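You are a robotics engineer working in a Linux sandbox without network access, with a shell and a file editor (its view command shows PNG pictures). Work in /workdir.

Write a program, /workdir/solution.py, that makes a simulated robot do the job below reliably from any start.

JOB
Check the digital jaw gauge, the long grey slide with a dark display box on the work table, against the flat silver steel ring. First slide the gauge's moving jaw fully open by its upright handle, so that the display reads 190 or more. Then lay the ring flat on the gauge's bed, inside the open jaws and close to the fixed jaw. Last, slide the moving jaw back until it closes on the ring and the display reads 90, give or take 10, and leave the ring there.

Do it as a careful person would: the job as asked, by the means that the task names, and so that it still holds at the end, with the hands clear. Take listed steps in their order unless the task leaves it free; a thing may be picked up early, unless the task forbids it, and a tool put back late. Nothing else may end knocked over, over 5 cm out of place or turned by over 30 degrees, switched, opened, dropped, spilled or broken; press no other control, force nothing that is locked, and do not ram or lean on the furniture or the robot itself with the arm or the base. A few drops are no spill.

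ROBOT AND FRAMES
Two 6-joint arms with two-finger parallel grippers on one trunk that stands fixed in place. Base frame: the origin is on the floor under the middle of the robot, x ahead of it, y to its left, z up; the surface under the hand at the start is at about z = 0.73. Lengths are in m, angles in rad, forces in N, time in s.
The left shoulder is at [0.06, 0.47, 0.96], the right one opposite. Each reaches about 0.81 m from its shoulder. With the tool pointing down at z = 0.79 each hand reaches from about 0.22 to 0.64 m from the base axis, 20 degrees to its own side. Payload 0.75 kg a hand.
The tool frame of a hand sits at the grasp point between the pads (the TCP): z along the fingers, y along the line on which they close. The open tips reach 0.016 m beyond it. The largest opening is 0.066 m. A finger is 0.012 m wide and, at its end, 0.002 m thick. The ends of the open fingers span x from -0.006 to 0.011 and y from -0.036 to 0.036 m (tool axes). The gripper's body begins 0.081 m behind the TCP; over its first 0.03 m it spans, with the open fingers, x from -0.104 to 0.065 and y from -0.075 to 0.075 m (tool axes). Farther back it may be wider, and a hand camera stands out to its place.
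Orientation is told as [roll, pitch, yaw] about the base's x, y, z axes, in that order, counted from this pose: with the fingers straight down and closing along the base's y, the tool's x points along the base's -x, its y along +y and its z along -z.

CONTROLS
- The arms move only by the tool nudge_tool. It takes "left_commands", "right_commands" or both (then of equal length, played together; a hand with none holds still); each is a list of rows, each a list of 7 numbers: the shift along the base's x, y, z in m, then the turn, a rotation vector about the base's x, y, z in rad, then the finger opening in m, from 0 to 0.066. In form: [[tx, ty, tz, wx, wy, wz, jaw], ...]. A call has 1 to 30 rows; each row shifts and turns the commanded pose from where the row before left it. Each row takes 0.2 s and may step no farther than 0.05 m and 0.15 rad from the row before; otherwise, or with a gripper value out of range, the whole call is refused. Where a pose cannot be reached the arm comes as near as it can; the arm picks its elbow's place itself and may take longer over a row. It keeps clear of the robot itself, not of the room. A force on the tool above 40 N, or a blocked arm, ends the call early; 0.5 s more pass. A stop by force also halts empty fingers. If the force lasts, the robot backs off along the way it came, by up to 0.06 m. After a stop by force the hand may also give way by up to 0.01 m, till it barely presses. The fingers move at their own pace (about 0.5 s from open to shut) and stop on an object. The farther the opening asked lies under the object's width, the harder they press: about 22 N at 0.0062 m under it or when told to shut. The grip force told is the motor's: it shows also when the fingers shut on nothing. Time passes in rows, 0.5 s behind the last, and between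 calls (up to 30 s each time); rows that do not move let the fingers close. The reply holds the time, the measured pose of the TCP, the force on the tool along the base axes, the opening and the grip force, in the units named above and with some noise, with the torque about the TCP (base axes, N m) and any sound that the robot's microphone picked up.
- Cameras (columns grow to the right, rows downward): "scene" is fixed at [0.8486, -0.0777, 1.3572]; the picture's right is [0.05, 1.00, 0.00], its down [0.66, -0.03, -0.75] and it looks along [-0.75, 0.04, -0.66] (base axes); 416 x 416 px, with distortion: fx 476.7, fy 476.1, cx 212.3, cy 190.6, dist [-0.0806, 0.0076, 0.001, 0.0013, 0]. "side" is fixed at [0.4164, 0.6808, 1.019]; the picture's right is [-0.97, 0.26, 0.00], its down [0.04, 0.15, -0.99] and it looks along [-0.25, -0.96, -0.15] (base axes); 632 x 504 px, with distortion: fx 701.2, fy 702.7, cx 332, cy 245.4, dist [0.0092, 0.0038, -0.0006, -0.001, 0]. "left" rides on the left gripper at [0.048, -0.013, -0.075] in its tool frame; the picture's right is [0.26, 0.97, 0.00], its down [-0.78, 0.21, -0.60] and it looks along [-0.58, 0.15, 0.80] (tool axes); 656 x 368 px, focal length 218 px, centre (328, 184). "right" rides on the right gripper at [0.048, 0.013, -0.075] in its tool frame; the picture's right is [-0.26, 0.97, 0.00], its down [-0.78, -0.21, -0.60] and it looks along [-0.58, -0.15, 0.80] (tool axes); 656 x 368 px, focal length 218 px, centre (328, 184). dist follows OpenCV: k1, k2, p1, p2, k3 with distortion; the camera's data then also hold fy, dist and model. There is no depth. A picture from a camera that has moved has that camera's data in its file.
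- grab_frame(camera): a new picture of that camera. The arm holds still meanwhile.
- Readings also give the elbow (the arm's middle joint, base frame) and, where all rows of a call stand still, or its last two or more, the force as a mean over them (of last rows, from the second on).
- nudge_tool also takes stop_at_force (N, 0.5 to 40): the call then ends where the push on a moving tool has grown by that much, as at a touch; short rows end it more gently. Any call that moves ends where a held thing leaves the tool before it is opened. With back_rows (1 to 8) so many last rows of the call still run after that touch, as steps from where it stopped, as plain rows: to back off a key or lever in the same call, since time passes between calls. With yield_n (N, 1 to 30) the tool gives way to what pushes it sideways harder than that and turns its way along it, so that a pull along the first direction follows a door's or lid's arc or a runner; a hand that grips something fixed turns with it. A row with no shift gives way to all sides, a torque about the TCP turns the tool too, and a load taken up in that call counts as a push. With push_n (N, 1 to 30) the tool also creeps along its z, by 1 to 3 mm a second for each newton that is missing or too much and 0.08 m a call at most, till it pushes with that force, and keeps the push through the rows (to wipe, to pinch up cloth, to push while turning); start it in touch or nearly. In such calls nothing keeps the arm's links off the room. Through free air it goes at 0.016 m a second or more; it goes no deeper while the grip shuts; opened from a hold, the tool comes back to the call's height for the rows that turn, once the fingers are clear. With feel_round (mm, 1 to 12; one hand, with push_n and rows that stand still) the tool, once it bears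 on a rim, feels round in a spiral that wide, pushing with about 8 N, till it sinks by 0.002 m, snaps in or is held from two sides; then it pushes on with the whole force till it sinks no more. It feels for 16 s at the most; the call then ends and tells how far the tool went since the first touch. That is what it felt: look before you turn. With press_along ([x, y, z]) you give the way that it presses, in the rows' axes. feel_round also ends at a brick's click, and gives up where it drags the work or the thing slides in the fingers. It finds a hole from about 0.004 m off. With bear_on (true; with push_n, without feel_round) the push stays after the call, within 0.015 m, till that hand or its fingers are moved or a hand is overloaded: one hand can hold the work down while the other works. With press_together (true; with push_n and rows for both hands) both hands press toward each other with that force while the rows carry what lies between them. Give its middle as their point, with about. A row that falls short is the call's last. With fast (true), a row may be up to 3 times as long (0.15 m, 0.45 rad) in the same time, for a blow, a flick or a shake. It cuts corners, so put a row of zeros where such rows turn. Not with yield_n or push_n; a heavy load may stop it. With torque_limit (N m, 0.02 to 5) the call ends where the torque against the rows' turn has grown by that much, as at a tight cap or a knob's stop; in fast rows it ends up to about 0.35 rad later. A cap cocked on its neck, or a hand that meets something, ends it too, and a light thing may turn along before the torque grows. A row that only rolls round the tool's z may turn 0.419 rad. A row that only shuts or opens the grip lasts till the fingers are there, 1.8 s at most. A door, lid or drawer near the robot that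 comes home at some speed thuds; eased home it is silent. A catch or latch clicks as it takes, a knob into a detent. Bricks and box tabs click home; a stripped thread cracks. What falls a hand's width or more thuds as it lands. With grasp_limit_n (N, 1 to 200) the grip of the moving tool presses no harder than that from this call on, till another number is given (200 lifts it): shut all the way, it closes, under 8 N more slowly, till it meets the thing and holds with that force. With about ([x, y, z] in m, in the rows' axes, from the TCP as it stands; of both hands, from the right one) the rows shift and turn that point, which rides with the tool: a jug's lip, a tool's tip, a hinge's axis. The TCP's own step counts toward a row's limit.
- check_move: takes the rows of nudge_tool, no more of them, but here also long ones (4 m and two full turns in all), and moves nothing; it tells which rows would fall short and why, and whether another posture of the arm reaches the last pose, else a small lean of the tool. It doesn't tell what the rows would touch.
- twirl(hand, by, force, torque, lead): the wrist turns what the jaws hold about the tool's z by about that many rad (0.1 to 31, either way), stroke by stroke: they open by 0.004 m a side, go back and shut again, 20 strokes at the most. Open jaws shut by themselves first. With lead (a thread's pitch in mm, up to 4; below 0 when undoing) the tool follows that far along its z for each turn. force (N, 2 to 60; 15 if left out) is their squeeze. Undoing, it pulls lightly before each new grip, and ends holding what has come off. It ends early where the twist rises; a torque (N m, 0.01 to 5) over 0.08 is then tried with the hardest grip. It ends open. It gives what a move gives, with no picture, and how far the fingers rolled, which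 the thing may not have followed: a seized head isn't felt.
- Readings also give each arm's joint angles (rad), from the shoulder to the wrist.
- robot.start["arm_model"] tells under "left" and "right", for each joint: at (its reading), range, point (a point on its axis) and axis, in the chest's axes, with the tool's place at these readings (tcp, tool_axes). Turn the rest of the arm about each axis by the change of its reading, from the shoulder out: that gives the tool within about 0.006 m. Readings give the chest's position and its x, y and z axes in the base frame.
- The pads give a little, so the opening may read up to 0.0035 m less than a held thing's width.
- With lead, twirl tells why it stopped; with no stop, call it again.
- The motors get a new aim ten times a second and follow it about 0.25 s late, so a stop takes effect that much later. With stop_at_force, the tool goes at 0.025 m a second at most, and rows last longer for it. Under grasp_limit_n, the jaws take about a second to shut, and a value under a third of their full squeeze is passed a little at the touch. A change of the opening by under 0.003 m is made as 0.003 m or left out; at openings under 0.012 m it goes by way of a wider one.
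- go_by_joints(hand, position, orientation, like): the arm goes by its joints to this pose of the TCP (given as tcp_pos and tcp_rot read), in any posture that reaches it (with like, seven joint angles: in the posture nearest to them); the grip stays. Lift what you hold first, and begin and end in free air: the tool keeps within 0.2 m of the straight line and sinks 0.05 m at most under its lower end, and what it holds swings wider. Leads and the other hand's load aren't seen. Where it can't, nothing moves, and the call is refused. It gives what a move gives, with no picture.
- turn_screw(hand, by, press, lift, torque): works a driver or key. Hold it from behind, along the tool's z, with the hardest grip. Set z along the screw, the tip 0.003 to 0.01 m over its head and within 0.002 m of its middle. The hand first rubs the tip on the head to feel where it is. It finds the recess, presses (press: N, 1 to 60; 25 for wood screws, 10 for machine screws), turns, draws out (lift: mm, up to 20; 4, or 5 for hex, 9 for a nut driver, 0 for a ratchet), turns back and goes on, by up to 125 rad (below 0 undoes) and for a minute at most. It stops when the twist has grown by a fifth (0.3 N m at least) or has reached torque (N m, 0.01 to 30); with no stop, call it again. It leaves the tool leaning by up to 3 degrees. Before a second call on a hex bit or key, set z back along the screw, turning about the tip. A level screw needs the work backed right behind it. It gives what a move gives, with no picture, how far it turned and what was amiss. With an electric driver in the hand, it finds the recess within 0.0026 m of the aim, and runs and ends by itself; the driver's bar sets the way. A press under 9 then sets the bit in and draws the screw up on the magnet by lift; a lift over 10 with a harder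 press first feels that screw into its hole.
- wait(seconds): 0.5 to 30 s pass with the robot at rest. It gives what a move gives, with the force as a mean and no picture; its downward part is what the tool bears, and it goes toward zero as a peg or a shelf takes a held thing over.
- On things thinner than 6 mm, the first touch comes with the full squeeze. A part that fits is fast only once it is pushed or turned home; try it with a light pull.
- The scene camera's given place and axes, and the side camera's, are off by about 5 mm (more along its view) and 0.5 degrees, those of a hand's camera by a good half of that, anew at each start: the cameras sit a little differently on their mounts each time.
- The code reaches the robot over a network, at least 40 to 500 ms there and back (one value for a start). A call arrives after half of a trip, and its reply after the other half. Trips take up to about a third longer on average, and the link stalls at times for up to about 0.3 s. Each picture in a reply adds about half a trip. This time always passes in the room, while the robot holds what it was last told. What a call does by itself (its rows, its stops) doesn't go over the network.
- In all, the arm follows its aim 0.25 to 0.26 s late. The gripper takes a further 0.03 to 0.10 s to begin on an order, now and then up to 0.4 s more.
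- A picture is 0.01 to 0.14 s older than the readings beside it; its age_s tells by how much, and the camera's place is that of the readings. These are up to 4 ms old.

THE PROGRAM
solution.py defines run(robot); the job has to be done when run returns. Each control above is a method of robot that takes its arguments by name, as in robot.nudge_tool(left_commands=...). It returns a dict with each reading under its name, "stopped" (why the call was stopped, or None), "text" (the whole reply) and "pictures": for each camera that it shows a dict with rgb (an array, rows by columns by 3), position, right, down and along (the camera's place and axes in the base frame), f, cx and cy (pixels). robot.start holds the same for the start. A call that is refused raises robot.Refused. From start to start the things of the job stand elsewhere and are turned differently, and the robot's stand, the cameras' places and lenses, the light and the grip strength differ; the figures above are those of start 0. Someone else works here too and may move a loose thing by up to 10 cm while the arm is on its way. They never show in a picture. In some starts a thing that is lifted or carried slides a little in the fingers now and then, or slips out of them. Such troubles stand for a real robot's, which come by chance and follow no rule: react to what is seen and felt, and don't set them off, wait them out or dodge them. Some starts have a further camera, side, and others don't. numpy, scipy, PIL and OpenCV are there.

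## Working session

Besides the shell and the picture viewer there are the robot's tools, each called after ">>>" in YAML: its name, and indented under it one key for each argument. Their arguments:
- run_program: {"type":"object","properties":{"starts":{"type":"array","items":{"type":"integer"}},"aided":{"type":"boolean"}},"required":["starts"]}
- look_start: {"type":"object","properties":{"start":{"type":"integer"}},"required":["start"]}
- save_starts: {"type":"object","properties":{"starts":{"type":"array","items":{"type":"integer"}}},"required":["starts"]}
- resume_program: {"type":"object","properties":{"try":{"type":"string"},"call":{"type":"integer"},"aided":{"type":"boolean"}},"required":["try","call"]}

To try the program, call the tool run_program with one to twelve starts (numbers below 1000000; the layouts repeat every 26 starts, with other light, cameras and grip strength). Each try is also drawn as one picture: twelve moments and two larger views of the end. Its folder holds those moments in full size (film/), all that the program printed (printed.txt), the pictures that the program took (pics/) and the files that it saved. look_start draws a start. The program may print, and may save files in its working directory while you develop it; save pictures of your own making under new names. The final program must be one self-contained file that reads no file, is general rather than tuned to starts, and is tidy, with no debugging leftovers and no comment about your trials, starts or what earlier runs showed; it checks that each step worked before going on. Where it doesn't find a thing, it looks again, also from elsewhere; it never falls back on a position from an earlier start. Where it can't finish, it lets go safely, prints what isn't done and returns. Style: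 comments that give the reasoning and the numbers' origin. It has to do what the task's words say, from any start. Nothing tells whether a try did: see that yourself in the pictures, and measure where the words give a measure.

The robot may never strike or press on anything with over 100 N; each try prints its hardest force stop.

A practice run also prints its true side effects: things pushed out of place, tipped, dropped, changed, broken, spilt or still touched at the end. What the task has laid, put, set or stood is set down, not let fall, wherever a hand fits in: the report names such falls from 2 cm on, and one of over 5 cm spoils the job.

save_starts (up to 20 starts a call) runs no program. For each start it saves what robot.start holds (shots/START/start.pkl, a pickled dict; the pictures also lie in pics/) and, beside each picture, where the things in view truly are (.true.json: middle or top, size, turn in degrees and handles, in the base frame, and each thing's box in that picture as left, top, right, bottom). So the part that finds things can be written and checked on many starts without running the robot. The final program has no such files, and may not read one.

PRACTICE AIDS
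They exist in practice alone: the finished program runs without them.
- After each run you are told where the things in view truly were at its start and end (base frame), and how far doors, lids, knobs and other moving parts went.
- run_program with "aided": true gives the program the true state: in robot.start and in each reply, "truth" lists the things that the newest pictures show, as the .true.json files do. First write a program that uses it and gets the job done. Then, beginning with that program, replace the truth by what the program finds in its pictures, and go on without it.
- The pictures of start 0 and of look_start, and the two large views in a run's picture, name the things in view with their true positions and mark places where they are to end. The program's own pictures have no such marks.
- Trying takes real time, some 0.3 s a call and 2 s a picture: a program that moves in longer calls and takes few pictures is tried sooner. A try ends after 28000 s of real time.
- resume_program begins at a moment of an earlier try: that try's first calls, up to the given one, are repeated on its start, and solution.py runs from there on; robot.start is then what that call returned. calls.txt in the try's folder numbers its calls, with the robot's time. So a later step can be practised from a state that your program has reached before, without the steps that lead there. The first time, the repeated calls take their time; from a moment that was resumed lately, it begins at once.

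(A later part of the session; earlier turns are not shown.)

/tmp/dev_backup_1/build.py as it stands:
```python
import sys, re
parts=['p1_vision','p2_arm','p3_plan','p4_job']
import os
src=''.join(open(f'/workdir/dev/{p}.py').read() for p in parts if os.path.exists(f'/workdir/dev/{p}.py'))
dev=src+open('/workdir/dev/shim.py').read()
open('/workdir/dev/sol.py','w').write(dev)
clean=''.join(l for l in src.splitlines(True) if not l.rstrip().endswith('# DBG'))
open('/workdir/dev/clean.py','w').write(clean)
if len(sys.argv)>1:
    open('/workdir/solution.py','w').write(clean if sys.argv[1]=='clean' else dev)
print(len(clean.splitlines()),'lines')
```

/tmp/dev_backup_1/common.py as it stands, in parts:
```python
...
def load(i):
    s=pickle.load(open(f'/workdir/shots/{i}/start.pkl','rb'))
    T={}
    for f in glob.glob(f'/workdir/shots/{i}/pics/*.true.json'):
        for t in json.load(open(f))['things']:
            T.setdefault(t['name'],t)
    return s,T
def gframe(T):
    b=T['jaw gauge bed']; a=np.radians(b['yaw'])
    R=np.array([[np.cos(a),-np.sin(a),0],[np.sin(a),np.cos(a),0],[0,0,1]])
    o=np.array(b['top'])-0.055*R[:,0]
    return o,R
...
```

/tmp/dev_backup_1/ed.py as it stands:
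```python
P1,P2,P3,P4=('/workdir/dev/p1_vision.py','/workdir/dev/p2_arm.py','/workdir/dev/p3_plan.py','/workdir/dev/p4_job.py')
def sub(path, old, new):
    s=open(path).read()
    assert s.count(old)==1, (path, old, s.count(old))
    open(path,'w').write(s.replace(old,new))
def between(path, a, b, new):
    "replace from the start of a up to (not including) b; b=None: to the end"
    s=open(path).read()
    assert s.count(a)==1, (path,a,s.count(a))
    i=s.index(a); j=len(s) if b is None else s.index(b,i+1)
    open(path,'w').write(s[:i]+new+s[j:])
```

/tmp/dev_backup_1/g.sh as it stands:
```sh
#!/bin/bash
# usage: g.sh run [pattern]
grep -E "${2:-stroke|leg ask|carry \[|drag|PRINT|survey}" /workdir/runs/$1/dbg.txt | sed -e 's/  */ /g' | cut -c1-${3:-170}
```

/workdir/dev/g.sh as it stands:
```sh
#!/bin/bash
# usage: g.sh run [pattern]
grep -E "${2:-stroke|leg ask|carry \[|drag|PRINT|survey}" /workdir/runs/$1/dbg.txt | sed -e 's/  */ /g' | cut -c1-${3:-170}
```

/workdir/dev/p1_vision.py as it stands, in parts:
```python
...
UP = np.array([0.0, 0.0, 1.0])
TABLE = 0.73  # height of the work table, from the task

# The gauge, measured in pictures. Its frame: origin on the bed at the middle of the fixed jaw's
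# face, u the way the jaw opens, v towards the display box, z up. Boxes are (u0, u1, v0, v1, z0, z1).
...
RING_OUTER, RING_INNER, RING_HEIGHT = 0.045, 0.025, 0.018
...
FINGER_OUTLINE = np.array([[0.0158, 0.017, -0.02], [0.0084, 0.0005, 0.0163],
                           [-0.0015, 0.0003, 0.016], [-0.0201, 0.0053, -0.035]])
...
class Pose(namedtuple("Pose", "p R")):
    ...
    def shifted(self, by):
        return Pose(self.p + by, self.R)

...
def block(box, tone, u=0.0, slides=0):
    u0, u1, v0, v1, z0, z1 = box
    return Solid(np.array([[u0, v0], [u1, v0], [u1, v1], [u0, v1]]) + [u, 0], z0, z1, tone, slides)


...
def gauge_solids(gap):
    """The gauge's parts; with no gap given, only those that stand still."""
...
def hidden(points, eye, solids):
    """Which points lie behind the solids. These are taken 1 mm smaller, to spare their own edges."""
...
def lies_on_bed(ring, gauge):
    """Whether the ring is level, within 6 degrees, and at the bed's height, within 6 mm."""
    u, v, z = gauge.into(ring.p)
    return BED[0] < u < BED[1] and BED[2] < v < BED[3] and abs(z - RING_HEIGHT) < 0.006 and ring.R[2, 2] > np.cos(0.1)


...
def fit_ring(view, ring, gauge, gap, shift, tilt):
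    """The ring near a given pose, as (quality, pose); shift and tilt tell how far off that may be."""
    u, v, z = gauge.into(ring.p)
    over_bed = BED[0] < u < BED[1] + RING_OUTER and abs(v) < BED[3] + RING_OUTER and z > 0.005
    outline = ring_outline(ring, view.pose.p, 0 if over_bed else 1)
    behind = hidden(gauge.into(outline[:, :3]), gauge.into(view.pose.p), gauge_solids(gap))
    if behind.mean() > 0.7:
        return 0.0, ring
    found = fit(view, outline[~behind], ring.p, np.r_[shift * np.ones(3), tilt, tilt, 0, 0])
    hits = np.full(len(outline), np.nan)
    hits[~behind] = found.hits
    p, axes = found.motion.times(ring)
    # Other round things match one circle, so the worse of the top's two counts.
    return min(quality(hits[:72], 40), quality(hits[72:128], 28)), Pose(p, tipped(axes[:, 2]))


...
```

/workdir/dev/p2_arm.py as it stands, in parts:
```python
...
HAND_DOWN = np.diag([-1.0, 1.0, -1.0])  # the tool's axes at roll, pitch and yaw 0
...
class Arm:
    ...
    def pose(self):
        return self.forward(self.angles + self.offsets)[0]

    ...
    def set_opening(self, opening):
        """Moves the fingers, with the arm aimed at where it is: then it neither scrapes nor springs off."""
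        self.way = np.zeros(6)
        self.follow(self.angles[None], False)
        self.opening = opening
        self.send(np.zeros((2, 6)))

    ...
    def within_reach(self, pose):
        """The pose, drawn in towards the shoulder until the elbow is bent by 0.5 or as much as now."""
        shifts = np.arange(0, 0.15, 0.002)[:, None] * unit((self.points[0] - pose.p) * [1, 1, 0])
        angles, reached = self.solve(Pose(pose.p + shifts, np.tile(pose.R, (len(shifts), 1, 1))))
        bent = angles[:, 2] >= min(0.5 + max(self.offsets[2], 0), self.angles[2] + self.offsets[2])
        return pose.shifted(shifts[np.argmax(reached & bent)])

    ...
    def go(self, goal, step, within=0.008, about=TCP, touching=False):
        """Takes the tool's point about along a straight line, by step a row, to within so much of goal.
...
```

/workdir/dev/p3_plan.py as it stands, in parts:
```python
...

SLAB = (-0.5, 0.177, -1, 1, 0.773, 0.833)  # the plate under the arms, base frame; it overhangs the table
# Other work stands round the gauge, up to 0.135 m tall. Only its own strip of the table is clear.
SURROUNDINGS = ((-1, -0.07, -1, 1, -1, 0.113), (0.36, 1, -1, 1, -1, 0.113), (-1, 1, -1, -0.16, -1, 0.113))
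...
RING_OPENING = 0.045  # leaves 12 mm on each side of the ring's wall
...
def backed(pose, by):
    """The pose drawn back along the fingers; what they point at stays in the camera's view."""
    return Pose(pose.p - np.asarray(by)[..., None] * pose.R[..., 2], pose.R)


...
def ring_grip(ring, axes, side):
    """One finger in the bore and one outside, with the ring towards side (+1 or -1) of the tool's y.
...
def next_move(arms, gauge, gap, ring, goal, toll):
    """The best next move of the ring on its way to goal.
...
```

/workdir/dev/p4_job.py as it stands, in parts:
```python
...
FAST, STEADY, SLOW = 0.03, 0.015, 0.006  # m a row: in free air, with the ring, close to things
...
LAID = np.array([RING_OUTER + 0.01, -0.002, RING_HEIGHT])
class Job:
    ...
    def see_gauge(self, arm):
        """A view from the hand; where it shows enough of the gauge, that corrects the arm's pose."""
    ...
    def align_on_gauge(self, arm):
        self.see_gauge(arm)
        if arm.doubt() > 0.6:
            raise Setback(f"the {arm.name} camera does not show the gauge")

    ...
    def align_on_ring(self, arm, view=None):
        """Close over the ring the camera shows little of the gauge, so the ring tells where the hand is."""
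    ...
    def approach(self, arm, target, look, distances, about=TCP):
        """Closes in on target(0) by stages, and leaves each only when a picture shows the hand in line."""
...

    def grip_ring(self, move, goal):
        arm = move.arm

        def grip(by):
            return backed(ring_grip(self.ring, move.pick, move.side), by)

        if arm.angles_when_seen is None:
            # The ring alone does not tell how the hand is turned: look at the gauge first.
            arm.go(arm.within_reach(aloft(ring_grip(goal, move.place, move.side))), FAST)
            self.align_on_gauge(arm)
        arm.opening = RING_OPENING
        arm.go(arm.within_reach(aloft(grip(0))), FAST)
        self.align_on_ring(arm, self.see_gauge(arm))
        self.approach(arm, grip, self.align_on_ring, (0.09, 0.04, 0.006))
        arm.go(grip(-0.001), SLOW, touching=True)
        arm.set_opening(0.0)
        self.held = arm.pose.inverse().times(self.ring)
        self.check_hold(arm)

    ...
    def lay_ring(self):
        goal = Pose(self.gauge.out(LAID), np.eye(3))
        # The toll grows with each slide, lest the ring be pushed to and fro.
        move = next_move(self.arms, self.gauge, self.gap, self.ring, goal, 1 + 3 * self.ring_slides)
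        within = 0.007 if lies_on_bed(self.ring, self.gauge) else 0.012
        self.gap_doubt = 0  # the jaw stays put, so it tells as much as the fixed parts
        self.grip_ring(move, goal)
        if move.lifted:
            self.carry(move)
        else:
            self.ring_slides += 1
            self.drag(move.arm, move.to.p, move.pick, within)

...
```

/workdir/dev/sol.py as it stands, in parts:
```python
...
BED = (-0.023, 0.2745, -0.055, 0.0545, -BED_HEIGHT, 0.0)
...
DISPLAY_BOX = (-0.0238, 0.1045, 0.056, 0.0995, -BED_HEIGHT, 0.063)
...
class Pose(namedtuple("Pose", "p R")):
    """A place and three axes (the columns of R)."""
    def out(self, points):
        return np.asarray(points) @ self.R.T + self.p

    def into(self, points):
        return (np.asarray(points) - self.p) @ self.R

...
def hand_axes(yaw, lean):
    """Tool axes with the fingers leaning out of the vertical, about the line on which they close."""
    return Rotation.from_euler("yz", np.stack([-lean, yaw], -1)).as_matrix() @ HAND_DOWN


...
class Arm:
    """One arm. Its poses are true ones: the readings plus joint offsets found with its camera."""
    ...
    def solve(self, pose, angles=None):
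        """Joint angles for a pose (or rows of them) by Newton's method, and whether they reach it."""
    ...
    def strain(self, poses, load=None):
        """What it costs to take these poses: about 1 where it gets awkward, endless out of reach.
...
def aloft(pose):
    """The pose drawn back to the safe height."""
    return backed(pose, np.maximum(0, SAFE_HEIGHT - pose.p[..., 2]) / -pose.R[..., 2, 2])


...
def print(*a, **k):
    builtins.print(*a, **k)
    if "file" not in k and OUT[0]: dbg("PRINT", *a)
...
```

```bash
cd /workdir; export OMP_NUM_THREADS=1; cat > dev/t36.py <<'E'
import sys; sys.path.insert(0,'/workdir/dev')
from common import load,gframe
from sol import *
for i in range(26):
    s,T=load(i); o,A=gframe(T); g=Pose(o,A); r=np.array(T['ring gauge']['centre'])
    b=DISPLAY_BOX
    c=g.out([[b[0],b[3],0],[b[1],b[3],0],[BED[1],BED[3],0]])
    print(i,'gauge',o[:2].round(3),'box corners',c[:,:2].round(3).tolist(),'ring',r[:2].round(3),'in gauge',g.into(r)[:2].round(3))
E
python3 dev/t36.py
```

```text
0 gauge [ 0.453 -0.121] box corners [[0.362, -0.166], [0.333, -0.041], [0.339, 0.135]] ring [0.234 0.041] in gauge [0.207 0.177]
1 gauge [ 0.553 -0.271] box corners [[0.462, -0.316], [0.433, -0.191], [0.439, -0.015]] ring [ 0.313 -0.145] in gauge [0.176 0.206]
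2 gauge [ 0.503 -0.171] box corners [[0.412, -0.216], [0.383, -0.091], [0.389, 0.085]] ring [ 0.304 -0.074] in gauge [0.139 0.173]
3 gauge [ 0.503 -0.171] box corners [[0.412, -0.216], [0.383, -0.091], [0.389, 0.085]] ring [ 0.274 -0.126] in gauge [0.095 0.213]
4 gauge [ 0.553 -0.271] box corners [[0.462, -0.316], [0.433, -0.191], [0.439, -0.015]] ring [ 0.299 -0.12 ] in gauge [0.204 0.214]
5 gauge [0.477 0.306] box corners [[0.444, 0.209], [0.335, 0.277], [0.215, 0.405]] ring [0.221 0.237] in gauge [0.18  0.194]
6 gauge [ 0.453 -0.071] box corners [[0.362, -0.116], [0.333, 0.009], [0.339, 0.185]] ring [0.273 0.02 ] in gauge [0.129 0.155]
7 gauge [ 0.553 -0.171] box corners [[0.462, -0.216], [0.433, -0.091], [0.439, 0.085]] ring [ 0.276 -0.038] in gauge [0.192 0.24 ]
8 gauge [ 0.453 -0.071] box corners [[0.362, -0.116], [0.333, 0.009], [0.339, 0.185]] ring [0.267 0.037] in gauge [0.147 0.157]
9 gauge [ 0.553 -0.171] box corners [[0.462, -0.216], [0.433, -0.091], [0.439, 0.085]] ring [ 0.304 -0.012] in gauge [0.211 0.207]
10 gauge [ 0.503 -0.121] box corners [[0.412, -0.166], [0.383, -0.041], [0.389, 0.135]] ring [ 0.244 -0.061] in gauge [0.116 0.239]
11 gauge [ 0.553 -0.171] box corners [[0.462, -0.216], [0.433, -0.091], [0.439, 0.085]] ring [ 0.305 -0.086] in gauge [0.138 0.223]
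12 gauge [ 0.503 -0.121] box corners [[0.412, -0.166], [0.383, -0.041], [0.389, 0.135]] ring [ 0.311 -0.013] in gauge [0.148 0.163]
13 gauge [ 0.503 -0.171] box corners [[0.412, -0.216], [0.383, -0.091], [0.389, 0.085]] ring [ 0.222 -0.045] in gauge [0.186 0.246]
14 gauge [ 0.503 -0.221] box corners [[0.412, -0.266], [0.383, -0.141], [0.389, 0.035]] ring [ 0.252 -0.099] in gauge [0.175 0.218]
15 gauge [ 0.553 -0.271] box corners [[0.462, -0.316], [0.433, -0.191], [0.439, -0.015]] ring [ 0.294 -0.151] in gauge [0.175 0.226]
16 gauge [ 0.503 -0.121] box corners [[0.412, -0.166], [0.383, -0.041], [0.389, 0.135]] ring [0.316 0.004] in gauge [0.164 0.155]
17 gauge [ 0.453 -0.071] box corners [[0.362, -0.116], [0.333, 0.009], [0.339, 0.185]] ring [ 0.241 -0.004] in gauge [0.113 0.192]
18 gauge [ 0.553 -0.171] box corners [[0.462, -0.216], [0.433, -0.091], [0.439, 0.085]] ring [ 0.329 -0.129] in gauge [0.091 0.209]
19 gauge [ 0.503 -0.071] box corners [[0.412, -0.116], [0.383, 0.009], [0.389, 0.185]] ring [0.287 0.035] in gauge [0.152 0.187]
20 gauge [ 0.553 -0.121] box corners [[0.462, -0.166], [0.433, -0.041], [0.439, 0.135]] ring [ 0.308 -0.026] in gauge [0.147 0.218]
21 gauge [ 0.553 -0.171] box corners [[0.462, -0.216], [0.433, -0.091], [0.439, 0.085]] ring [ 0.301 -0.042] in gauge [0.182 0.217]
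22 gauge [ 0.453 -0.121] box corners [[0.362, -0.166], [0.333, -0.041], [0.339, 0.135]] ring [ 0.245 -0.008] in gauge [0.157 0.178]
23 gauge [ 0.453 -0.121] box corners [[0.362, -0.166], [0.333, -0.041], [0.339, 0.135]] ring [ 0.253 -0.032] in gauge [0.131 0.175]
24 gauge [ 0.453 -0.121] box corners [[0.362, -0.166], [0.333, -0.041], [0.339, 0.135]] ring [0.27  0.062] in gauge [0.219 0.138]
25 gauge [ 0.503 -0.221] box corners [[0.412, -0.266], [0.383, -0.141], [0.389, 0.035]] ring [ 0.268 -0.159] in gauge [0.113 0.215]
```

```bash
cd /workdir; grep -n "grab_frame" runs/028_start138/dbg.txt | sed -n 18,32p; python3 - <<'E'
import cv2,glob,numpy as np
fs=sorted(glob.glob('/workdir/runs/028_start138/pics/*.png'))
print([f.split('/')[-1] for f in fs][20:45])
E
```

```text
147:  88.7     #55 grab_frame {'camera': 'left'}
153:  91.4     #57 grab_frame {'camera': 'left'}
158:  93.2     #59 grab_frame {'camera': 'left'}
168: 101.3     #63 grab_frame {'camera': 'scene'}
186: 128.1     #66 grab_frame {'camera': 'left'}
191: 131.0     #68 grab_frame {'camera': 'left'}
196: 132.9     #70 grab_frame {'camera': 'left'}
209: 147.6     #77 grab_frame {'camera': 'scene'}
226: 168.9     #79 grab_frame {'camera': 'left'}
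232: 171.8     #81 grab_frame {'camera': 'left'}
242: 179.8     #85 grab_frame {'camera': 'scene'}
262: 207.4     #89 grab_frame {'camera': 'left'}
267: 210.2     #91 grab_frame {'camera': 'left'}
272: 212.1     #93 grab_frame {'camera': 'left'}
277: 214.4     #95 grab_frame {'camera': 'left'}
['065_scene.png', '068_left.png', '070_left.png', '072_left.png', '078_scene.png', '082_left.png', '084_left.png', '087_left.png', '096_scene.png', '099_left.png', '101_left.png', '106_scene.png', '111_left.png', '113_left.png', '115_left.png', '118_left.png', '126_scene.png', '129_left.png', '131_left.png', '135_scene.png', '140_left.png', '142_left.png', '145_left.png', '153_scene.png', '156_left.png']
```

```bash
cd /workdir; python3 - <<'E'
import cv2,numpy as np
d='/workdir/runs/028_start138/pics/'
a=[cv2.imread(d+f) for f in ('111_left.png','113_left.png','115_left.png','131_left.png')]
im=np.vstack([np.hstack(a[:2]),np.hstack(a[2:])])
s=cv2.resize(cv2.imread(d+'106_scene.png'),(736,736))
cv2.imwrite('/workdir/dev/a.png',np.hstack([im,s]))
E
```

```text
(no output)
```

View /workdir/dev/a.png

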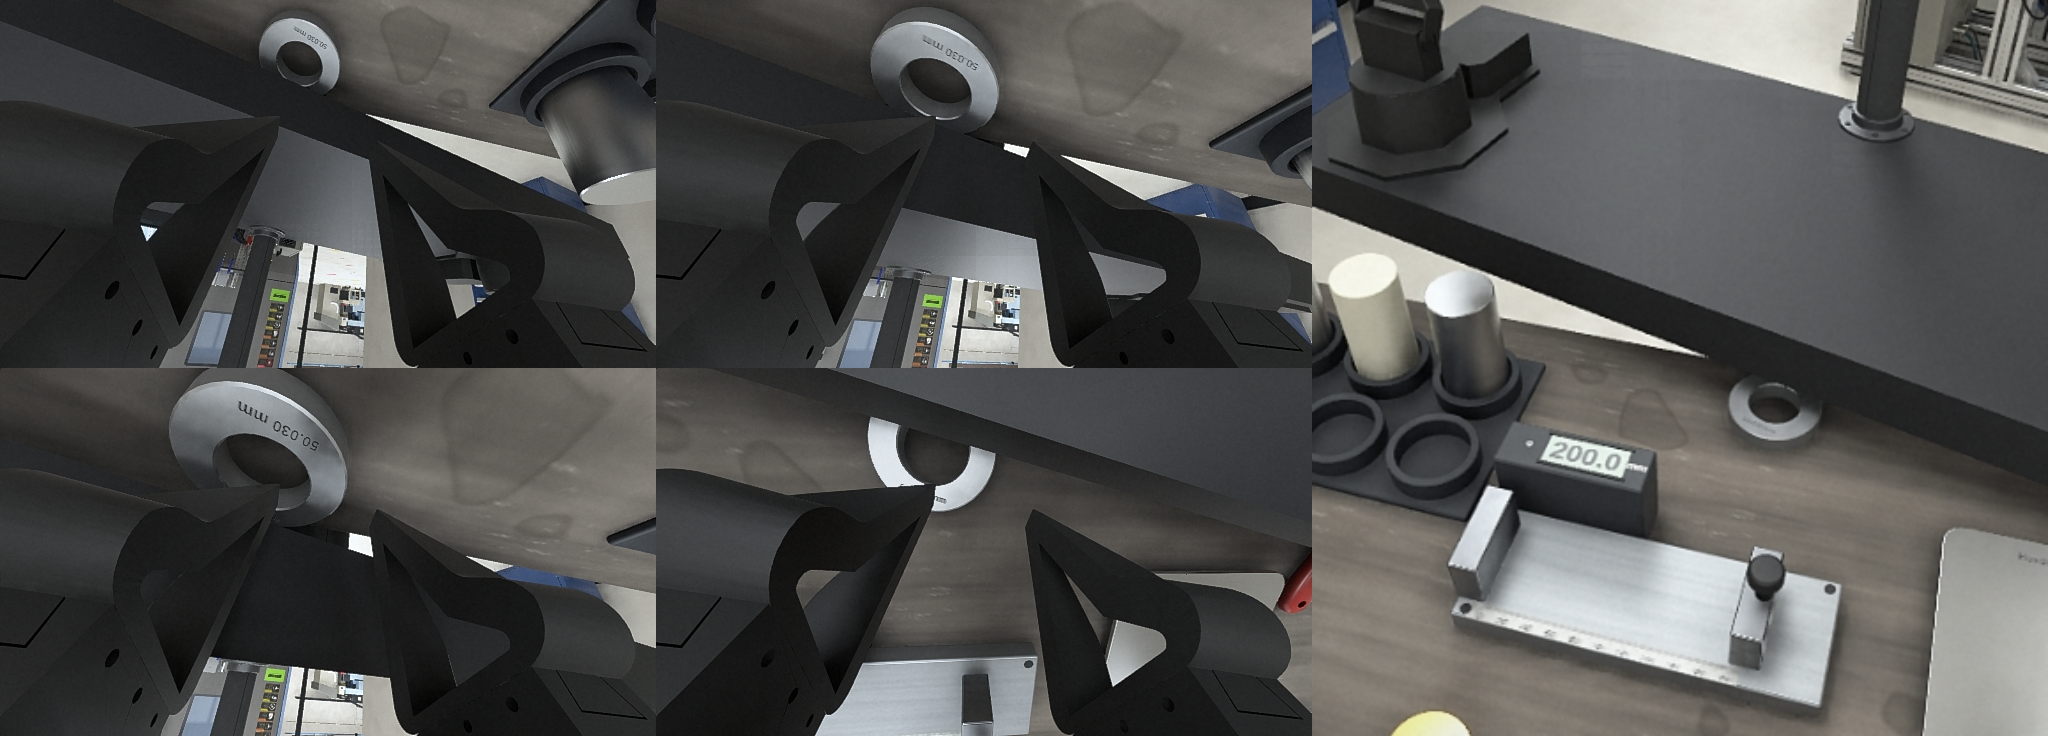

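```bash
cd /workdir; export OMP_NUM_THREADS=1; cat > dev/t37.py <<'E'
import sys; sys.path.insert(0,'/workdir/dev')
from common import load,gframe
from sol import *
import sol
sol.dbg=lambda *a:None
class R: pass
s,T=load(8); rb=R(); rb.start=s
arms=[Arm(rb,n,[]) for n in('left','right')]
print(arms[0].limits)
for y in np.arange(-0.25,0.36,0.05):
    out='%.2f'%y
    for arm in arms:
        for lean,x in ((0.45,0.19),(0.25,0.235)):
            axes=hand_axes(np.radians(np.array([160.,180,200])),np.full(3,lean))
            P=Pose(np.tile([x,y,0.76],(3,1)),axes)
            out+=' | %s %s'%(arm.name[0],np.minimum(arm.strain(P)+0.2*arm.strain(aloft(P)),99).round(1))
        out+=' '+str(arm.solve(P)[0][1].round(1))
    print(out)
E
python3 dev/t37.py
```

```text
[[-3.0543  3.0543]
 [-1.8151  1.2217]
 [ 0.0349  3.1067]
 [-3.0543  3.0543]
 [-1.8326  2.1991]
 [-3.0543  3.0543]]
-0.25 | l [99. 99. 99.] | l [99. 99. 99.] [ 1.3  1.4 -0.   0.2  1.8 -1.8] | r [0.3 0.3 1. ] | r [0.3 0.2 0.7] [ 0.8  0.4  2.2  0.3  0.7 -2.6]
-0.20 | l [99. 99. 99.] | l [99. 99. 99.] [ 1.2  1.4  0.   0.2  1.7 -1.9] | r [0.2 0.1 0.4] | r [0.2 0.1 0.3] [ 0.9  0.5  2.1  0.3  0.8 -2.5]
-0.15 | l [99. 99. 99.] | l [99. 99. 99.] [ 1.2  1.4  0.1  0.2  1.7 -1.9] | r [0.2 0.1 0.2] | r [0.2 0.1 0.1] [ 1.   0.5  1.9  0.3  0.8 -2.4]
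-0.10 | l [99. 99. 99.] | l [99. 99. 99.] [ 1.2  1.3  0.3  0.2  1.6 -2. ] | r [0.2 0.1 0.1] | r [0.1 0.1 0.1] [ 1.   0.6  1.7  0.3  0.9 -2.3]
-0.05 | l [99.  99.   0.5] | l [99.  99.   0.7] [ 1.2  1.   0.9  0.2  1.3 -2.1] | r [0.1 0.1 0.3] | r [0.1 0.1 0.1] [ 1.1  0.7  1.5  0.3  1.  -2.2]
-0.00 | l [99.   0.3  0.2] | l [0.6 0.2 0.1] [ 1.1  0.9  1.3  0.2  1.1 -2.1] | r [ 0.2  0.3 99. ] | r [0.1 0.2 0.6] [ 1.1  0.9  1.3  0.2  1.1 -2.1]
0.05 | l [0.3 0.1 0.1] | l [0.1 0.1 0.1] [ 1.1  0.7  1.5  0.3  1.  -2.2] | r [ 0.5 99.  99. ] | r [ 0.7 99.  99. ] [ 1.2  1.   0.9  0.2  1.3 -2.1]
0.10 | l [0.1 0.1 0.2] | l [0.1 0.1 0.1] [ 1.   0.6  1.7  0.3  0.9 -2.3] | r [99. 99. 99.] | r [99. 99. 99.] [ 1.2  1.4  0.1  0.2  1.7 -1.9]
0.15 | l [0.2 0.1 0.2] | l [0.1 0.1 0.2] [ 1.   0.5  1.9  0.3  0.8 -2.4] | r [99. 99. 99.] | r [99. 99. 99.] [ 1.2  1.5  0.   0.2  1.7 -1.9]
0.20 | l [0.4 0.1 0.2] | l [0.3 0.1 0.2] [ 0.9  0.5  2.1  0.3  0.8 -2.5] | r [99. 99. 99.] | r [99. 99. 99.] [ 1.2  1.5 -0.1  0.2  1.8 -1.9]
0.25 | l [1.  0.3 0.3] | l [0.7 0.2 0.3] [ 0.8  0.4  2.2  0.3  0.7 -2.6] | r [99. 99. 99.] | r [99. 99. 99.] [ 1.3  1.2  0.5  0.2  1.5 -1.9]
0.30 | l [2.8 0.7 0.5] | l [2.2 0.4 0.4] [ 0.6  0.3  2.4  0.2  0.7 -2.7] | r [99. 99. 99.] | r [99. 99. 99.] [ 1.3  1.2  0.4  0.2  1.6 -1.9]
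0.35 | l [8.4 2.4 1.1] | l [8.3 1.1 0.6] [ 0.5  0.3  2.5  0.2  0.6 -2.8] | r [99. 99. 99.] | r [99. 99. 99.] [ 1.3  1.2  0.4  0.1  1.6 -1.8]
```

```bash
cd /workdir; export OMP_NUM_THREADS=1; cp -r dev/p1_vision.py dev/p2_arm.py dev/p3_plan.py dev/p4_job.py /tmp/ 2>/dev/null; mkdir -p dev/bak1; cp dev/p?_*.py dev/bak1/; python3 - <<'E'
import sys; sys.path.insert(0,'dev')
from ed import *
# slab as an occluder
sub(P1,'''TABLE = 0.73  # height of the work table, from the task
''','''TABLE = 0.73  # height of the work table, from the task
SLAB = (-0.5, 0.177, -1, 1, 0.773, 0.833)  # x, y, z ranges of the plate under the arms; it overhangs the table
''')
sub(P3,'''SLAB = (-0.5, 0.177, -1, 1, 0.773, 0.833)  # the plate under the arms, base frame; it overhangs the table
''','')
sub(P1,'''    behind = hidden(gauge.into(outline[:, :3]), gauge.into(view.pose.p), gauge_solids(gap))
''','''    behind = (hidden(gauge.into(outline[:, :3]), gauge.into(view.pose.p), gauge_solids(gap))
              | hidden(outline[:, :3], view.pose.p, [block(SLAB, 0)]))
''')
between(P4,'    def grip_ring(self, move, goal):','        arm.go(grip(-0.001), SLOW, touching=True)','''    def reach_ring(self, arm, target, over_gauge):
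        """Brings the open fingers to 6 mm before the pose target(0)."""
        if arm.angles_when_seen is None:
            # The ring alone does not tell how the hand is turned: look at the gauge first.
            arm.go(arm.within_reach(aloft(over_gauge)), FAST)
            self.align_on_gauge(arm)
        arm.opening = RING_OPENING
        arm.go(arm.within_reach(aloft(target(0))), FAST)
        self.align_on_ring(arm, self.see_gauge(arm))
        self.approach(arm, target, self.align_on_ring, (0.09, 0.04, 0.006))

    def draw_out(self, goal):
        """Under the slab there is no room for a grip, so the shut fingers hook the ring by its bore.

        They lean in from the open side, from where the camera sees under the slab.
        """
        arm, axes = self.arms[int(self.ring.p[1] < 0)], hand_axes(np.pi, 0.45)

        def over_bore(by):  # the tips at the height of the ring's top, 11 mm inside the bore's wall
            return backed(Pose(self.ring.p + [RING_INNER - 0.011, 0, 0] - axes @ FINGER_OUTLINE[1], axes), by)

        self.reach_ring(arm, over_bore, Pose(goal.p, HAND_DOWN))
        arm.set_opening(0.0)
        hooked = over_bore(0).shifted(-0.012 * UP)
        arm.go(hooked, SLOW / 2, touching=True)
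        # The hand straightens as it goes, to keep its body off the display box.
        arm.go(Pose(hooked.p + [0.05, 0, 0], hand_axes(np.pi, 0.25)), SLOW, touching=True)

    def grip_ring(self, move, goal):
        arm = move.arm

        def grip(by):
            return backed(ring_grip(self.ring, move.pick, move.side), by)

        self.reach_ring(arm, grip, ring_grip(goal, move.place, move.side))
''')
sub(P4,'''        goal = Pose(self.gauge.out(LAID), np.eye(3))
        # The toll grows with each slide, lest the ring be pushed to and fro.
        move = next_move(self.arms, self.gauge, self.gap, self.ring, goal, 1 + 3 * self.ring_slides)
        within = 0.007 if lies_on_bed(self.ring, self.gauge) else 0.012
        self.gap_doubt = 0  # the jaw stays put, so it tells as much as the fixed parts
''','''        goal = Pose(self.gauge.out(LAID), np.eye(3))
        self.gap_doubt = 0  # the jaw stays put, so it tells as much as the fixed parts
        if self.ring.p[0] < SLAB[1] + 0.035:  # nearer than that, no grip keeps 15 mm from the slab
            self.draw_out(goal)
            return
        # The toll grows with each slide, lest the ring be pushed to and fro.
        move = next_move(self.arms, self.gauge, self.gap, self.ring, goal, 1 + 3 * self.ring_slides)
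        within = 0.007 if lies_on_bed(self.ring, self.gauge) else 0.012
''')
E
python3 dev/build.py dev
```

```text
1316 lines
```

>>> run_program:
  starts: [138,8]
  aided: true

```text
start 138: the program ran to its end; ended at 197 s after 133 calls; force stops 1, the hardest at 40 N; side effects: none; picture: runs/030_start138/film.png
truly, at the start (base frame, m): sliding gauge jaw middle [0.449, -0.048, 0.782], slid to 0.19 (shut 0.0, open 0.2); ring gauge middle [0.267, 0.037, 0.739], turned 90.0 degrees; jaw gauge bed top [0.441, -0.017, 0.752], turned 103.0 degrees; aluminium blank middle [0.294, -0.218, 0.801], turned 90.0 degrees; digital kitchen scale middle [0.325, 0.346, 0.739], turned 103.0 degrees; stepped pin middle [0.529, 0.353, 0.792], turned 90.0 degrees; nylon blank middle [0.317, -0.313, 0.801], turned 90.0 degrees; digital kitchen scale tare button middle [0.396, 0.419, 0.749], slid to -0.0 (shut 0.0, open 0.002); aluminium blank middle [0.611, 0.136, 0.793], turned 90.0 degrees; stepped pin middle [0.62, 0.271, 0.792], turned 90.0 degrees; blank tray middle [0.364, -0.302, 0.745], turned 103.0 degrees; brass slug middle [0.616, -0.017, 0.75], turned 90.0 degrees; aluminium blank middle [0.339, -0.409, 0.801], turned 90.0 degrees; chip brush middle [0.128, 0.443, 0.738], turned -177.0 degrees; steel v-block middle [0.607, -0.286, 0.758], turned 107.0 degrees; steel slug middle [0.702, -0.12, 0.755], turned 90.0 degrees
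truly, at the end (base frame, m): sliding gauge jaw middle [0.431, 0.028, 0.782], slid to 0.1115 (shut 0.0, open 0.2); ring gauge middle [0.443, -0.028, 0.761], turned 114.0 degrees; jaw gauge bed top [0.441, -0.017, 0.752], turned 103.0 degrees; aluminium blank middle [0.339, -0.409, 0.801], turned 90.0 degrees; nylon blank middle [0.317, -0.313, 0.801], turned 90.0 degrees; digital kitchen scale middle [0.325, 0.346, 0.739], turned 103.0 degrees; green parts bin middle [0.416, -0.567, 0.765], turned 105.0 degrees; aluminium blank middle [0.294, -0.218, 0.801], turned 90.0 degrees; blank tray middle [0.364, -0.302, 0.745], turned 103.0 degrees; stepped pin middle [0.529, 0.353, 0.792], turned 90.0 degrees
truly, parts that move: sliding gauge jaw slides from 0 (shut) to 200 (open) mm: 190 at the start, -0 to 191.7 on the way, 111.5 at the end; digital kitchen scale tare button slides from 0 (shut) to 2 (open) mm: -0 at the start, -0 to -0 on the way, -0 at the end
Looking again, since stopped in row 4 (left hand): the force on the tool passed its limit at 40 N (the readings are from after the stop); the commanded pose is now the measured one
Looking again, since the ring is not where it was
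Done: the jaw is closed on the ring, at a gap of 88 mm.

start 8: the program ran to its end; ended at 166 s after 114 calls; force stops 0; side effects: none; picture: runs/030_start8/film.png
truly, at the start (base frame, m): sliding gauge jaw middle [0.449, -0.048, 0.782], slid to 0.19 (shut 0.0, open 0.2); ring gauge middle [0.267, 0.037, 0.739], turned 90.0 degrees; jaw gauge bed top [0.441, -0.017, 0.752], turned 103.0 degrees; aluminium blank middle [0.294, -0.218, 0.801], turned 90.0 degrees; nylon blank middle [0.317, -0.313, 0.801], turned 90.0 degrees; digital kitchen scale middle [0.325, 0.346, 0.739], turned 103.0 degrees; blank tray middle [0.364, -0.302, 0.745], turned 103.0 degrees; aluminium blank middle [0.339, -0.409, 0.801], turned 90.0 degrees; aluminium blank middle [0.611, 0.136, 0.793], turned 90.0 degrees; stepped pin middle [0.529, 0.353, 0.792], turned 90.0 degrees; digital kitchen scale tare button middle [0.396, 0.419, 0.749], slid to -0.0 (shut 0.0, open 0.002); stepped pin middle [0.62, 0.271, 0.792], turned 90.0 degrees; brass slug middle [0.616, -0.017, 0.75], turned 90.0 degrees; steel v-block middle [0.607, -0.286, 0.758], turned 107.0 degrees
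truly, at the end (base frame, m): sliding gauge jaw middle [0.431, 0.028, 0.782], slid to 0.1112 (shut 0.0, open 0.2); ring gauge middle [0.443, -0.028, 0.761], turned 153.0 degrees; jaw gauge bed top [0.441, -0.017, 0.752], turned 103.0 degrees; aluminium blank middle [0.339, -0.409, 0.801], turned 90.0 degrees; nylon blank middle [0.317, -0.313, 0.801], turned 90.0 degrees; digital kitchen scale middle [0.325, 0.346, 0.739], turned 103.0 degrees; green parts bin middle [0.416, -0.567, 0.765], turned 105.0 degrees; aluminium blank middle [0.294, -0.218, 0.801], turned 90.0 degrees; blank tray middle [0.364, -0.302, 0.745], turned 103.0 degrees; stepped pin middle [0.529, 0.353, 0.792], turned 90.0 degrees; marker pen middle [0.553, 0.646, 0.739], turned 163.0 degrees
truly, parts that move: sliding gauge jaw slides from 0 (shut) to 200 (open) mm: 190 at the start, -0 to 190 on the way, 111.2 at the end; digital kitchen scale tare button slides from 0 (shut) to 2 (open) mm: -0 at the start, -0 to -0 on the way, -0 at the end
Done: the jaw is closed on the ring, at a gap of 89 mm.
```

```bash
cd /workdir; awk '$1>100 && $1<150' runs/030_start138/dbg.txt | grep -v "follow\|mount" | sed -e 's/  */ /g' | cut -c1-190; echo; dev/g.sh 030_start8 "survey ring|PRINT|option" 170 | head -30
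```

```text
 100.1 #67 left [0.2593, 0.07, 0.7841] F [1.1, -2.2, 6.7] w 0.045 0.0
 100.1 #68 grab_frame {'camera': 'left'}
 100.1 ring q 0.03 [148.1 158.3 -4.7] tilt [3. 0.5] moved [-0.1 0.3 -0.7] TRUE ring [180.8 113.6 -4. ] tilt 0 gap 200.0
 100.1 ring q 0.88 [181.2 114.4 -3.4] tilt [ -8.8 -20.2] moved [35.3 42.3 0.6] TRUE ring [180.8 113.6 -4. ] tilt 0 gap 200.0
 100.1 PRINT Looking again, since the ring is not where it was
 102.9 #69 left [0.2507, 0.0685, 0.8314] F [1.1, 0.1, -9.1] w 0.045 0.1
 104.5 #70 left [0.234, 0.0689, 0.9312] F [1.0, 0.6, -9.8] w 0.045 0.1
 108.1 #71 left [0.3044, 0.4725, 1.0438] F [-9.9, -1.6, -7.3] w 0.066 0.1
 108.1 #72 grab_frame {'camera': 'scene'}
 108.1 register q 0.66 n 625 move [ 0.1 -0. -5.9] [ 1.9 -10.8 -0.4] gap None TRUE ring [180.8 113.6 -4. ] tilt 0 gap 200.0
 108.1 survey gap q 0.61 200.0
 108.1 register q 0.66 n 745 move [-0.1 -0.1 -0.3] [ 0.6 -1.4 0.2] gap 200.2 TRUE ring [180.8 113.6 -4. ] tilt 0 gap 200.0
 108.1 survey ring q 0.96 [181.3 115. -4.9] [0.3062 0.0824 0.7471] tilt [12.9 2.4] gap 200.2 TRUE ring [180.8 113.6 -4. ] tilt 0 gap 200.0
 108.1 option 7.1 own 7.1 left -1 True [55. -2. 18.] lean -10 yaw -20 -> -0
 108.1 option 8.1 own 1.2 left 1 False [151.2 126.5 -4. ] lean 0 yaw -20 -> -20
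 108.1 option 8.8 own 1.7 left 1 False [120.9 138.6 -4. ] lean 0 yaw -10 -> -10
 108.1 option 14.2 own 2.1 right 1 False [ 90.6 150.7 -4. ] lean -15 yaw -0 -> -0
 108.1 option 17.3 own 3.1 left -1 False [ 60.3 162.9 -4. ] lean -10 yaw -20 -> -20
 108.1 option 13.6 own 3.6 left -1 False [ 30. 175. -4.] lean -10 yaw -10 -> -10
 108.1 option 7.1 own 7.1 left -1 True [55. -2. 18.] lean -10 yaw -20 -> -0
 108.1 option 10.8 own 2.4 left 1 False [210.7 124.7 -4. ] lean -5 yaw -180 -> -180
 108.1 option 12.3 own 4.3 left 1 False [240. 135. -4.] lean -15 yaw -170 -> -170
 120.5 #73 left [0.2843, 0.1207, 0.9248] F [-4.8, 11.7, -0.2] w 0.045 0.0
 120.5 #74 grab_frame {'camera': 'left'}
 120.5 register q 0.73 n 356 move [-5.7 -2.1 1.6] [ 7.1 -5.9 6.6] gap 200.2 TRUE ring [180.8 113.6 -4. ] tilt 0 gap 200.0
 120.5 offsets [-45.2 3.3 -15.8 42.2 24.1 -28.4] tcp in gauge [228.2 116.4 174.8]
 120.5 ring q 0.95 [181.7 113.4 -4.1] tilt [3.3 7.2] moved [ 0.9 0.4 -0.1] TRUE ring [180.8 113.6 -4. ] tilt 0 gap 200.0
 123.1 #75 left [0.2956, 0.1138, 0.8359] F [0.5, -2.9, 6.6] w 0.045 0.0
 123.1 #76 grab_frame {'camera': 'left'}
 123.1 ring q 0.90 [182.2 110.5 -4.6] tilt [0.7 8.9] moved [ 3.5 1.6 -0.6] TRUE ring [180.8 113.6 -4. ] tilt 0 gap 200.0
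 123.1 stage 0.09 miss [-3.1 -2.5 1.5] 10.1
 124.9 #77 left [0.3058, 0.1146, 0.7846] F [-2.5, 1.8, 5.3] w 0.045 0.0
 124.9 #78 grab_frame {'camera': 'left'}
 124.9 ring q 0.88 [181.1 113.4 -4.4] tilt [-7.7 7.8] moved [ 1. -0.1 -0.4] TRUE ring [180.8 113.6 -4. ] tilt 0 gap 200.0
 124.9 stage 0.04 miss [-1.1 1.3 -0.5] 19.6
 127.2 #79 left [0.3145, 0.1091, 0.7537] F [-5.5, 8.9, 6.7] w 0.045 0.1
 128.2 #80 left [0.3122, 0.1122, 0.7516] F [2.4, -3.2, 4.7] w 0.045 0.1
 128.2 #81 grab_frame {'camera': 'left'}
 128.2 ring q 0.89 [180.9 113.2 -4.6] tilt [-8.7 -1.9] moved [ 1.2 -0.3 -0.6] TRUE ring [180.8 113.6 -4. ] tilt 0 gap 200.0
 128.2 stage 0.006 miss [-0.5 1.5 -0.7] 9.6
 129.6 #82 left [0.313, 0.1099, 0.7471] F [-7.2, 11.5, 8.6] w 0.0453 1.5
 130.6 #83 left [0.3131, 0.1091, 0.7473] F [2.6, -5.9, -3.1] w 0.045 0.1
 131.8 #84 left [0.3129, 0.1092, 0.7473] F [0.8, -0.4, -0.6] w 0.0198 31.8
 131.8 #85 grab_frame {'camera': 'left'}
 131.8 ring q 0.70 [180.9 114.6 -3.8] tilt [-4. -0.4] moved [-0.4 -0.8 0.3] TRUE ring [179.8 113.8 -4. ] tilt 0 gap 200.0
 131.8 held [ 1.5 -34.6 0.7] [-173.7 -8. -984.8] w 19.8
 131.8 carry [125.9 116.6 -21.8] M 1.03
 133.4 #86 left [0.3147, 0.1092, 0.7582] F [2.6, -6.2, -17.4] w 0.0198 31.7
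 133.4 #87 grab_frame {'camera': 'left'}
 133.4 ring q 0.70 [180.5 113.1 7.6] tilt [-1.7 2.2] moved [0. 0. 0.1] TRUE ring [179.4 111.9 7. ] tilt 0 gap 200.0
 133.4 held [ 1.5 -34.5 0.7] [-175.9 -7.4 -984.4] w 19.8
 133.4 carry [125.5 115.1 -10.4] M 1.02
 137.7 #88 left [0.3188, 0.1099, 0.8511] F [1.3, -2.3, -16.5] w 0.0198 32.3
 137.7 #89 grab_frame {'camera': 'left'}
 137.7 register q 0.69 n 109 move [-4.8 -1.2 2.5] [14.7 12.3 -0.6] gap 200.2 TRUE ring [179.4 107.8 100. ] tilt 1 gap 200.0
 137.7 offsets [-34.6 9.6 -25.9 45. 35.3 -25.3] tcp in gauge [208.9 86.8 100.3]
 137.7 ring q 0.63 [180.5 106.9 99.6] tilt [-20.3 21.2] moved [-0.1 -0.2 -0.3] TRUE ring [179.4 107.8 100. ] tilt 1 gap 200.0
 137.7 held [ 1.6 -34.7 1. ] [-170.4 -4.1 -985.4] w 19.8
 137.7 carry [125.5 108.9 81.6] M 0.98
 140.4 #90 left [0.4056, 0.0574, 0.8572] F [-11.4, 16.1, -4.7] w 0.0198 32.2
 140.4 #91 grab_frame {'camera': 'left'}
 140.4 register q 0.59 n 256 move [ 1. 3.8 -0.3] [ -6.2 14.6 -14.4] gap 200.2 TRUE ring [104.8 24.4 106. ] tilt 1 gap 200.0
 140.4 offsets [-22. 17.1 -38.7 24.8 41.2 8.3] tcp in gauge [137.8 15.7 106.1]
 140.4 ring q 0.62 [104.3 24.1 105.3] tilt [-10.6 -3.4] moved [-0. 0.2 0.4] TRUE ring [104.8 24.4 106. ] tilt 1 gap 200.0
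 140.4 held [ 1.5 -34.5 0.7] [-179.4 -5.6 -983.8] w 19.8
 140.4 carry [49.3 26.1 87.3] M 1.24
 142.2 #92 left [0.4349, 0.0225, 0.8554] F [-18.3, 23.6, -5.6] w 0.0198 32.6
 142.2 #93 grab_frame {'camera': 'left'}
 142.2 register q 0.65 n 222 move [-1.7 2.8 -2.6] [ 7. -6.1 -8.1] gap 200.2 TRUE ring [ 64.1 4. 104. ] tilt 1 gap 200.0
 142.2 offsets [-24.3 29.5 -71.7 34.5 60.2 9.6] tcp in gauge [ 95.5 -5.6 106.6]
 142.2 ring q 0.64 [ 62. 3.1 106. ] tilt [-1.9 5. ] moved [-0. -0.1 -0.1] TRUE ring [ 64.1 4. 104. ] tilt 1 gap 200.0
 142.2 held [ 1.6 -34.6 0.8] [-175.8 -8.3 -984.4] w 19.8
 142.2 carry [ 7. 5.1 88. ] M 1.36
 144.6 #94 left [0.4411, 0.019, 0.8286] F [-18.0, 22.6, -3.9] w 0.0198 31.8
 144.6 #95 grab_frame {'camera': 'left'}
 144.6 register q 0.71 n 166 move [ 1.7 -1. 1.9] [-4.8 10.5 8. ] gap 200.2 TRUE ring [58.9 -0.9 77. ] tilt 1 gap 200.0
 144.6 offsets [-19.6 19.6 -44.6 21.9 40.6 12.1] tcp in gauge [ 92.5 -10.2 77.4]
 144.6 ring q 0.62 [59.2 -0.7 76.6] tilt [-23. 3.2] moved [-0.1 -0.1 -0.1] TRUE ring [58.9 -0.9 77. ] tilt 1 gap 200.0
 144.6 held [ 1.7 -34.6 0.8] [-172. -8. -985.1] w 19.8
 144.6 carry [ 4.2 1.3 58.6] M 1.37
 147.0 #96 left [0.4435, 0.0184, 0.8012] F [-6.6, 7.2, -1.7] w 0.0198 31.7
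 147.0 #97 grab_frame {'camera': 'left'}
 147.0 register q 0.70 n 118 move [0.4 0.8 0. ] [-5.6 2. -1.3] gap 200.2 TRUE ring [57.5 -2.6 50. ] tilt 1 gap 200.0
 147.0 offsets [-16.3 24.6 -54.2 16.3 48.9 17.2] tcp in gauge [ 90.6 -11.7 49.7]
 147.0 ring q 0.57 [57.1 -2.9 49.1] tilt [-4.9 7.3] moved [ 0.1 -0.1 0. ] TRUE ring [57.5 -2.6 50. ] tilt 1 gap 200.0
 147.0 held [ 1.6 -34.7 0.8] [-173.1 -8.6 -984.9] w 19.8
 147.0 carry [ 2.1 -0.9 31.1] M 1.39
 149.2 #98 left [0.4418, 0.0152, 0.7771] F [-15.6, 22.5, -0.8] w 0.0198 31.6
 149.2 #99 grab_frame {'camera': 'left'}
 149.2 register q 0.42 n 49 move [0.8 0.3 0.5] [2.9 8. 7.8] gap 200.2 TRUE ring [55. 0. 26.] tilt 2 gap 200.0
 149.2 ring q 0.61 [54.5 -0.3 25.1] tilt [-1.8 9.1] moved [-0. 0.1 -0.1] TRUE ring [55. 0. 26.] tilt 2 gap 200.0
 149.2 held [ 1.6 -34.5 0.9] [-171.5 -1.5 -985.2] w 19.8
 149.2 carry [-0.5 1.7 7.1] M 1.39

 8.1 survey ring q 0.92 [148.7 159.3 -4.8] [0.2579 0.0396 0.7472] tilt [11.4 4.4] gap 10.5 TRUE ring [146.8 157.4 -4. ] tilt 0 gap 10.0
 39.5 survey ring q 0.94 [148.8 159.2 -4.7] [0.2579 0.0397 0.7473] tilt [11.7 3. ] gap 75.7 TRUE ring [146.8 157.4 -4. ] tilt 0 gap 75.5
 75.8 survey ring q 0.93 [148.6 159.2 -4.7] [0.258 0.0395 0.7473] tilt [12. 4.3] gap 200.8 TRUE ring [146.8 157.4 -4. ] tilt 0 gap 200.0
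 75.8 option 6.6 own 6.6 left -1 True [55. -2. 18.] lean -10 yaw -80 -> -10
 75.8 option 9.3 own 1.8 right 1 False [109. 164. -4.] lean 0 yaw -0 -> -0
 75.8 option 17.2 own 2.3 left -1 False [ 69.5 169.5 -4. ] lean 0 yaw -0 -> -0
 75.8 option 13.0 own 2.3 left -1 False [ 30. 175. -4.] lean 0 yaw -0 -> -0
 75.8 option 6.6 own 6.6 left -1 True [55. -2. 18.] lean -10 yaw -80 -> -10
 75.8 option 8.5 own 1.6 left -1 False [179. 150.6 -4. ] lean -5 yaw -80 -> -80
 75.8 option 10.0 own 2.0 left -1 False [209.5 142.8 -4. ] lean -5 yaw -80 -> -80
 75.8 option 10.7 own 2.2 left 1 False [240. 135. -4.] lean 0 yaw -0 -> -0
 135.1 survey ring q 0.88 [53.8 0.8 16.9] [ 0.4337 -0.017 0.7689] tilt [11.4 -3.9] gap 200.7 TRUE ring [52.8 -0.5 18. ] tilt 0 gap 200.0
 165.9 survey ring q 0.89 [45. 1.1 17.4] [ 0.4354 -0.0256 0.7694] tilt [10.4 1.1] gap 89.0 TRUE ring [43.8 0.5 18. ] tilt 0 gap 88.8
 165.9 PRINT Done: the jaw is closed on the ring, at a gap of 89 mm.
```

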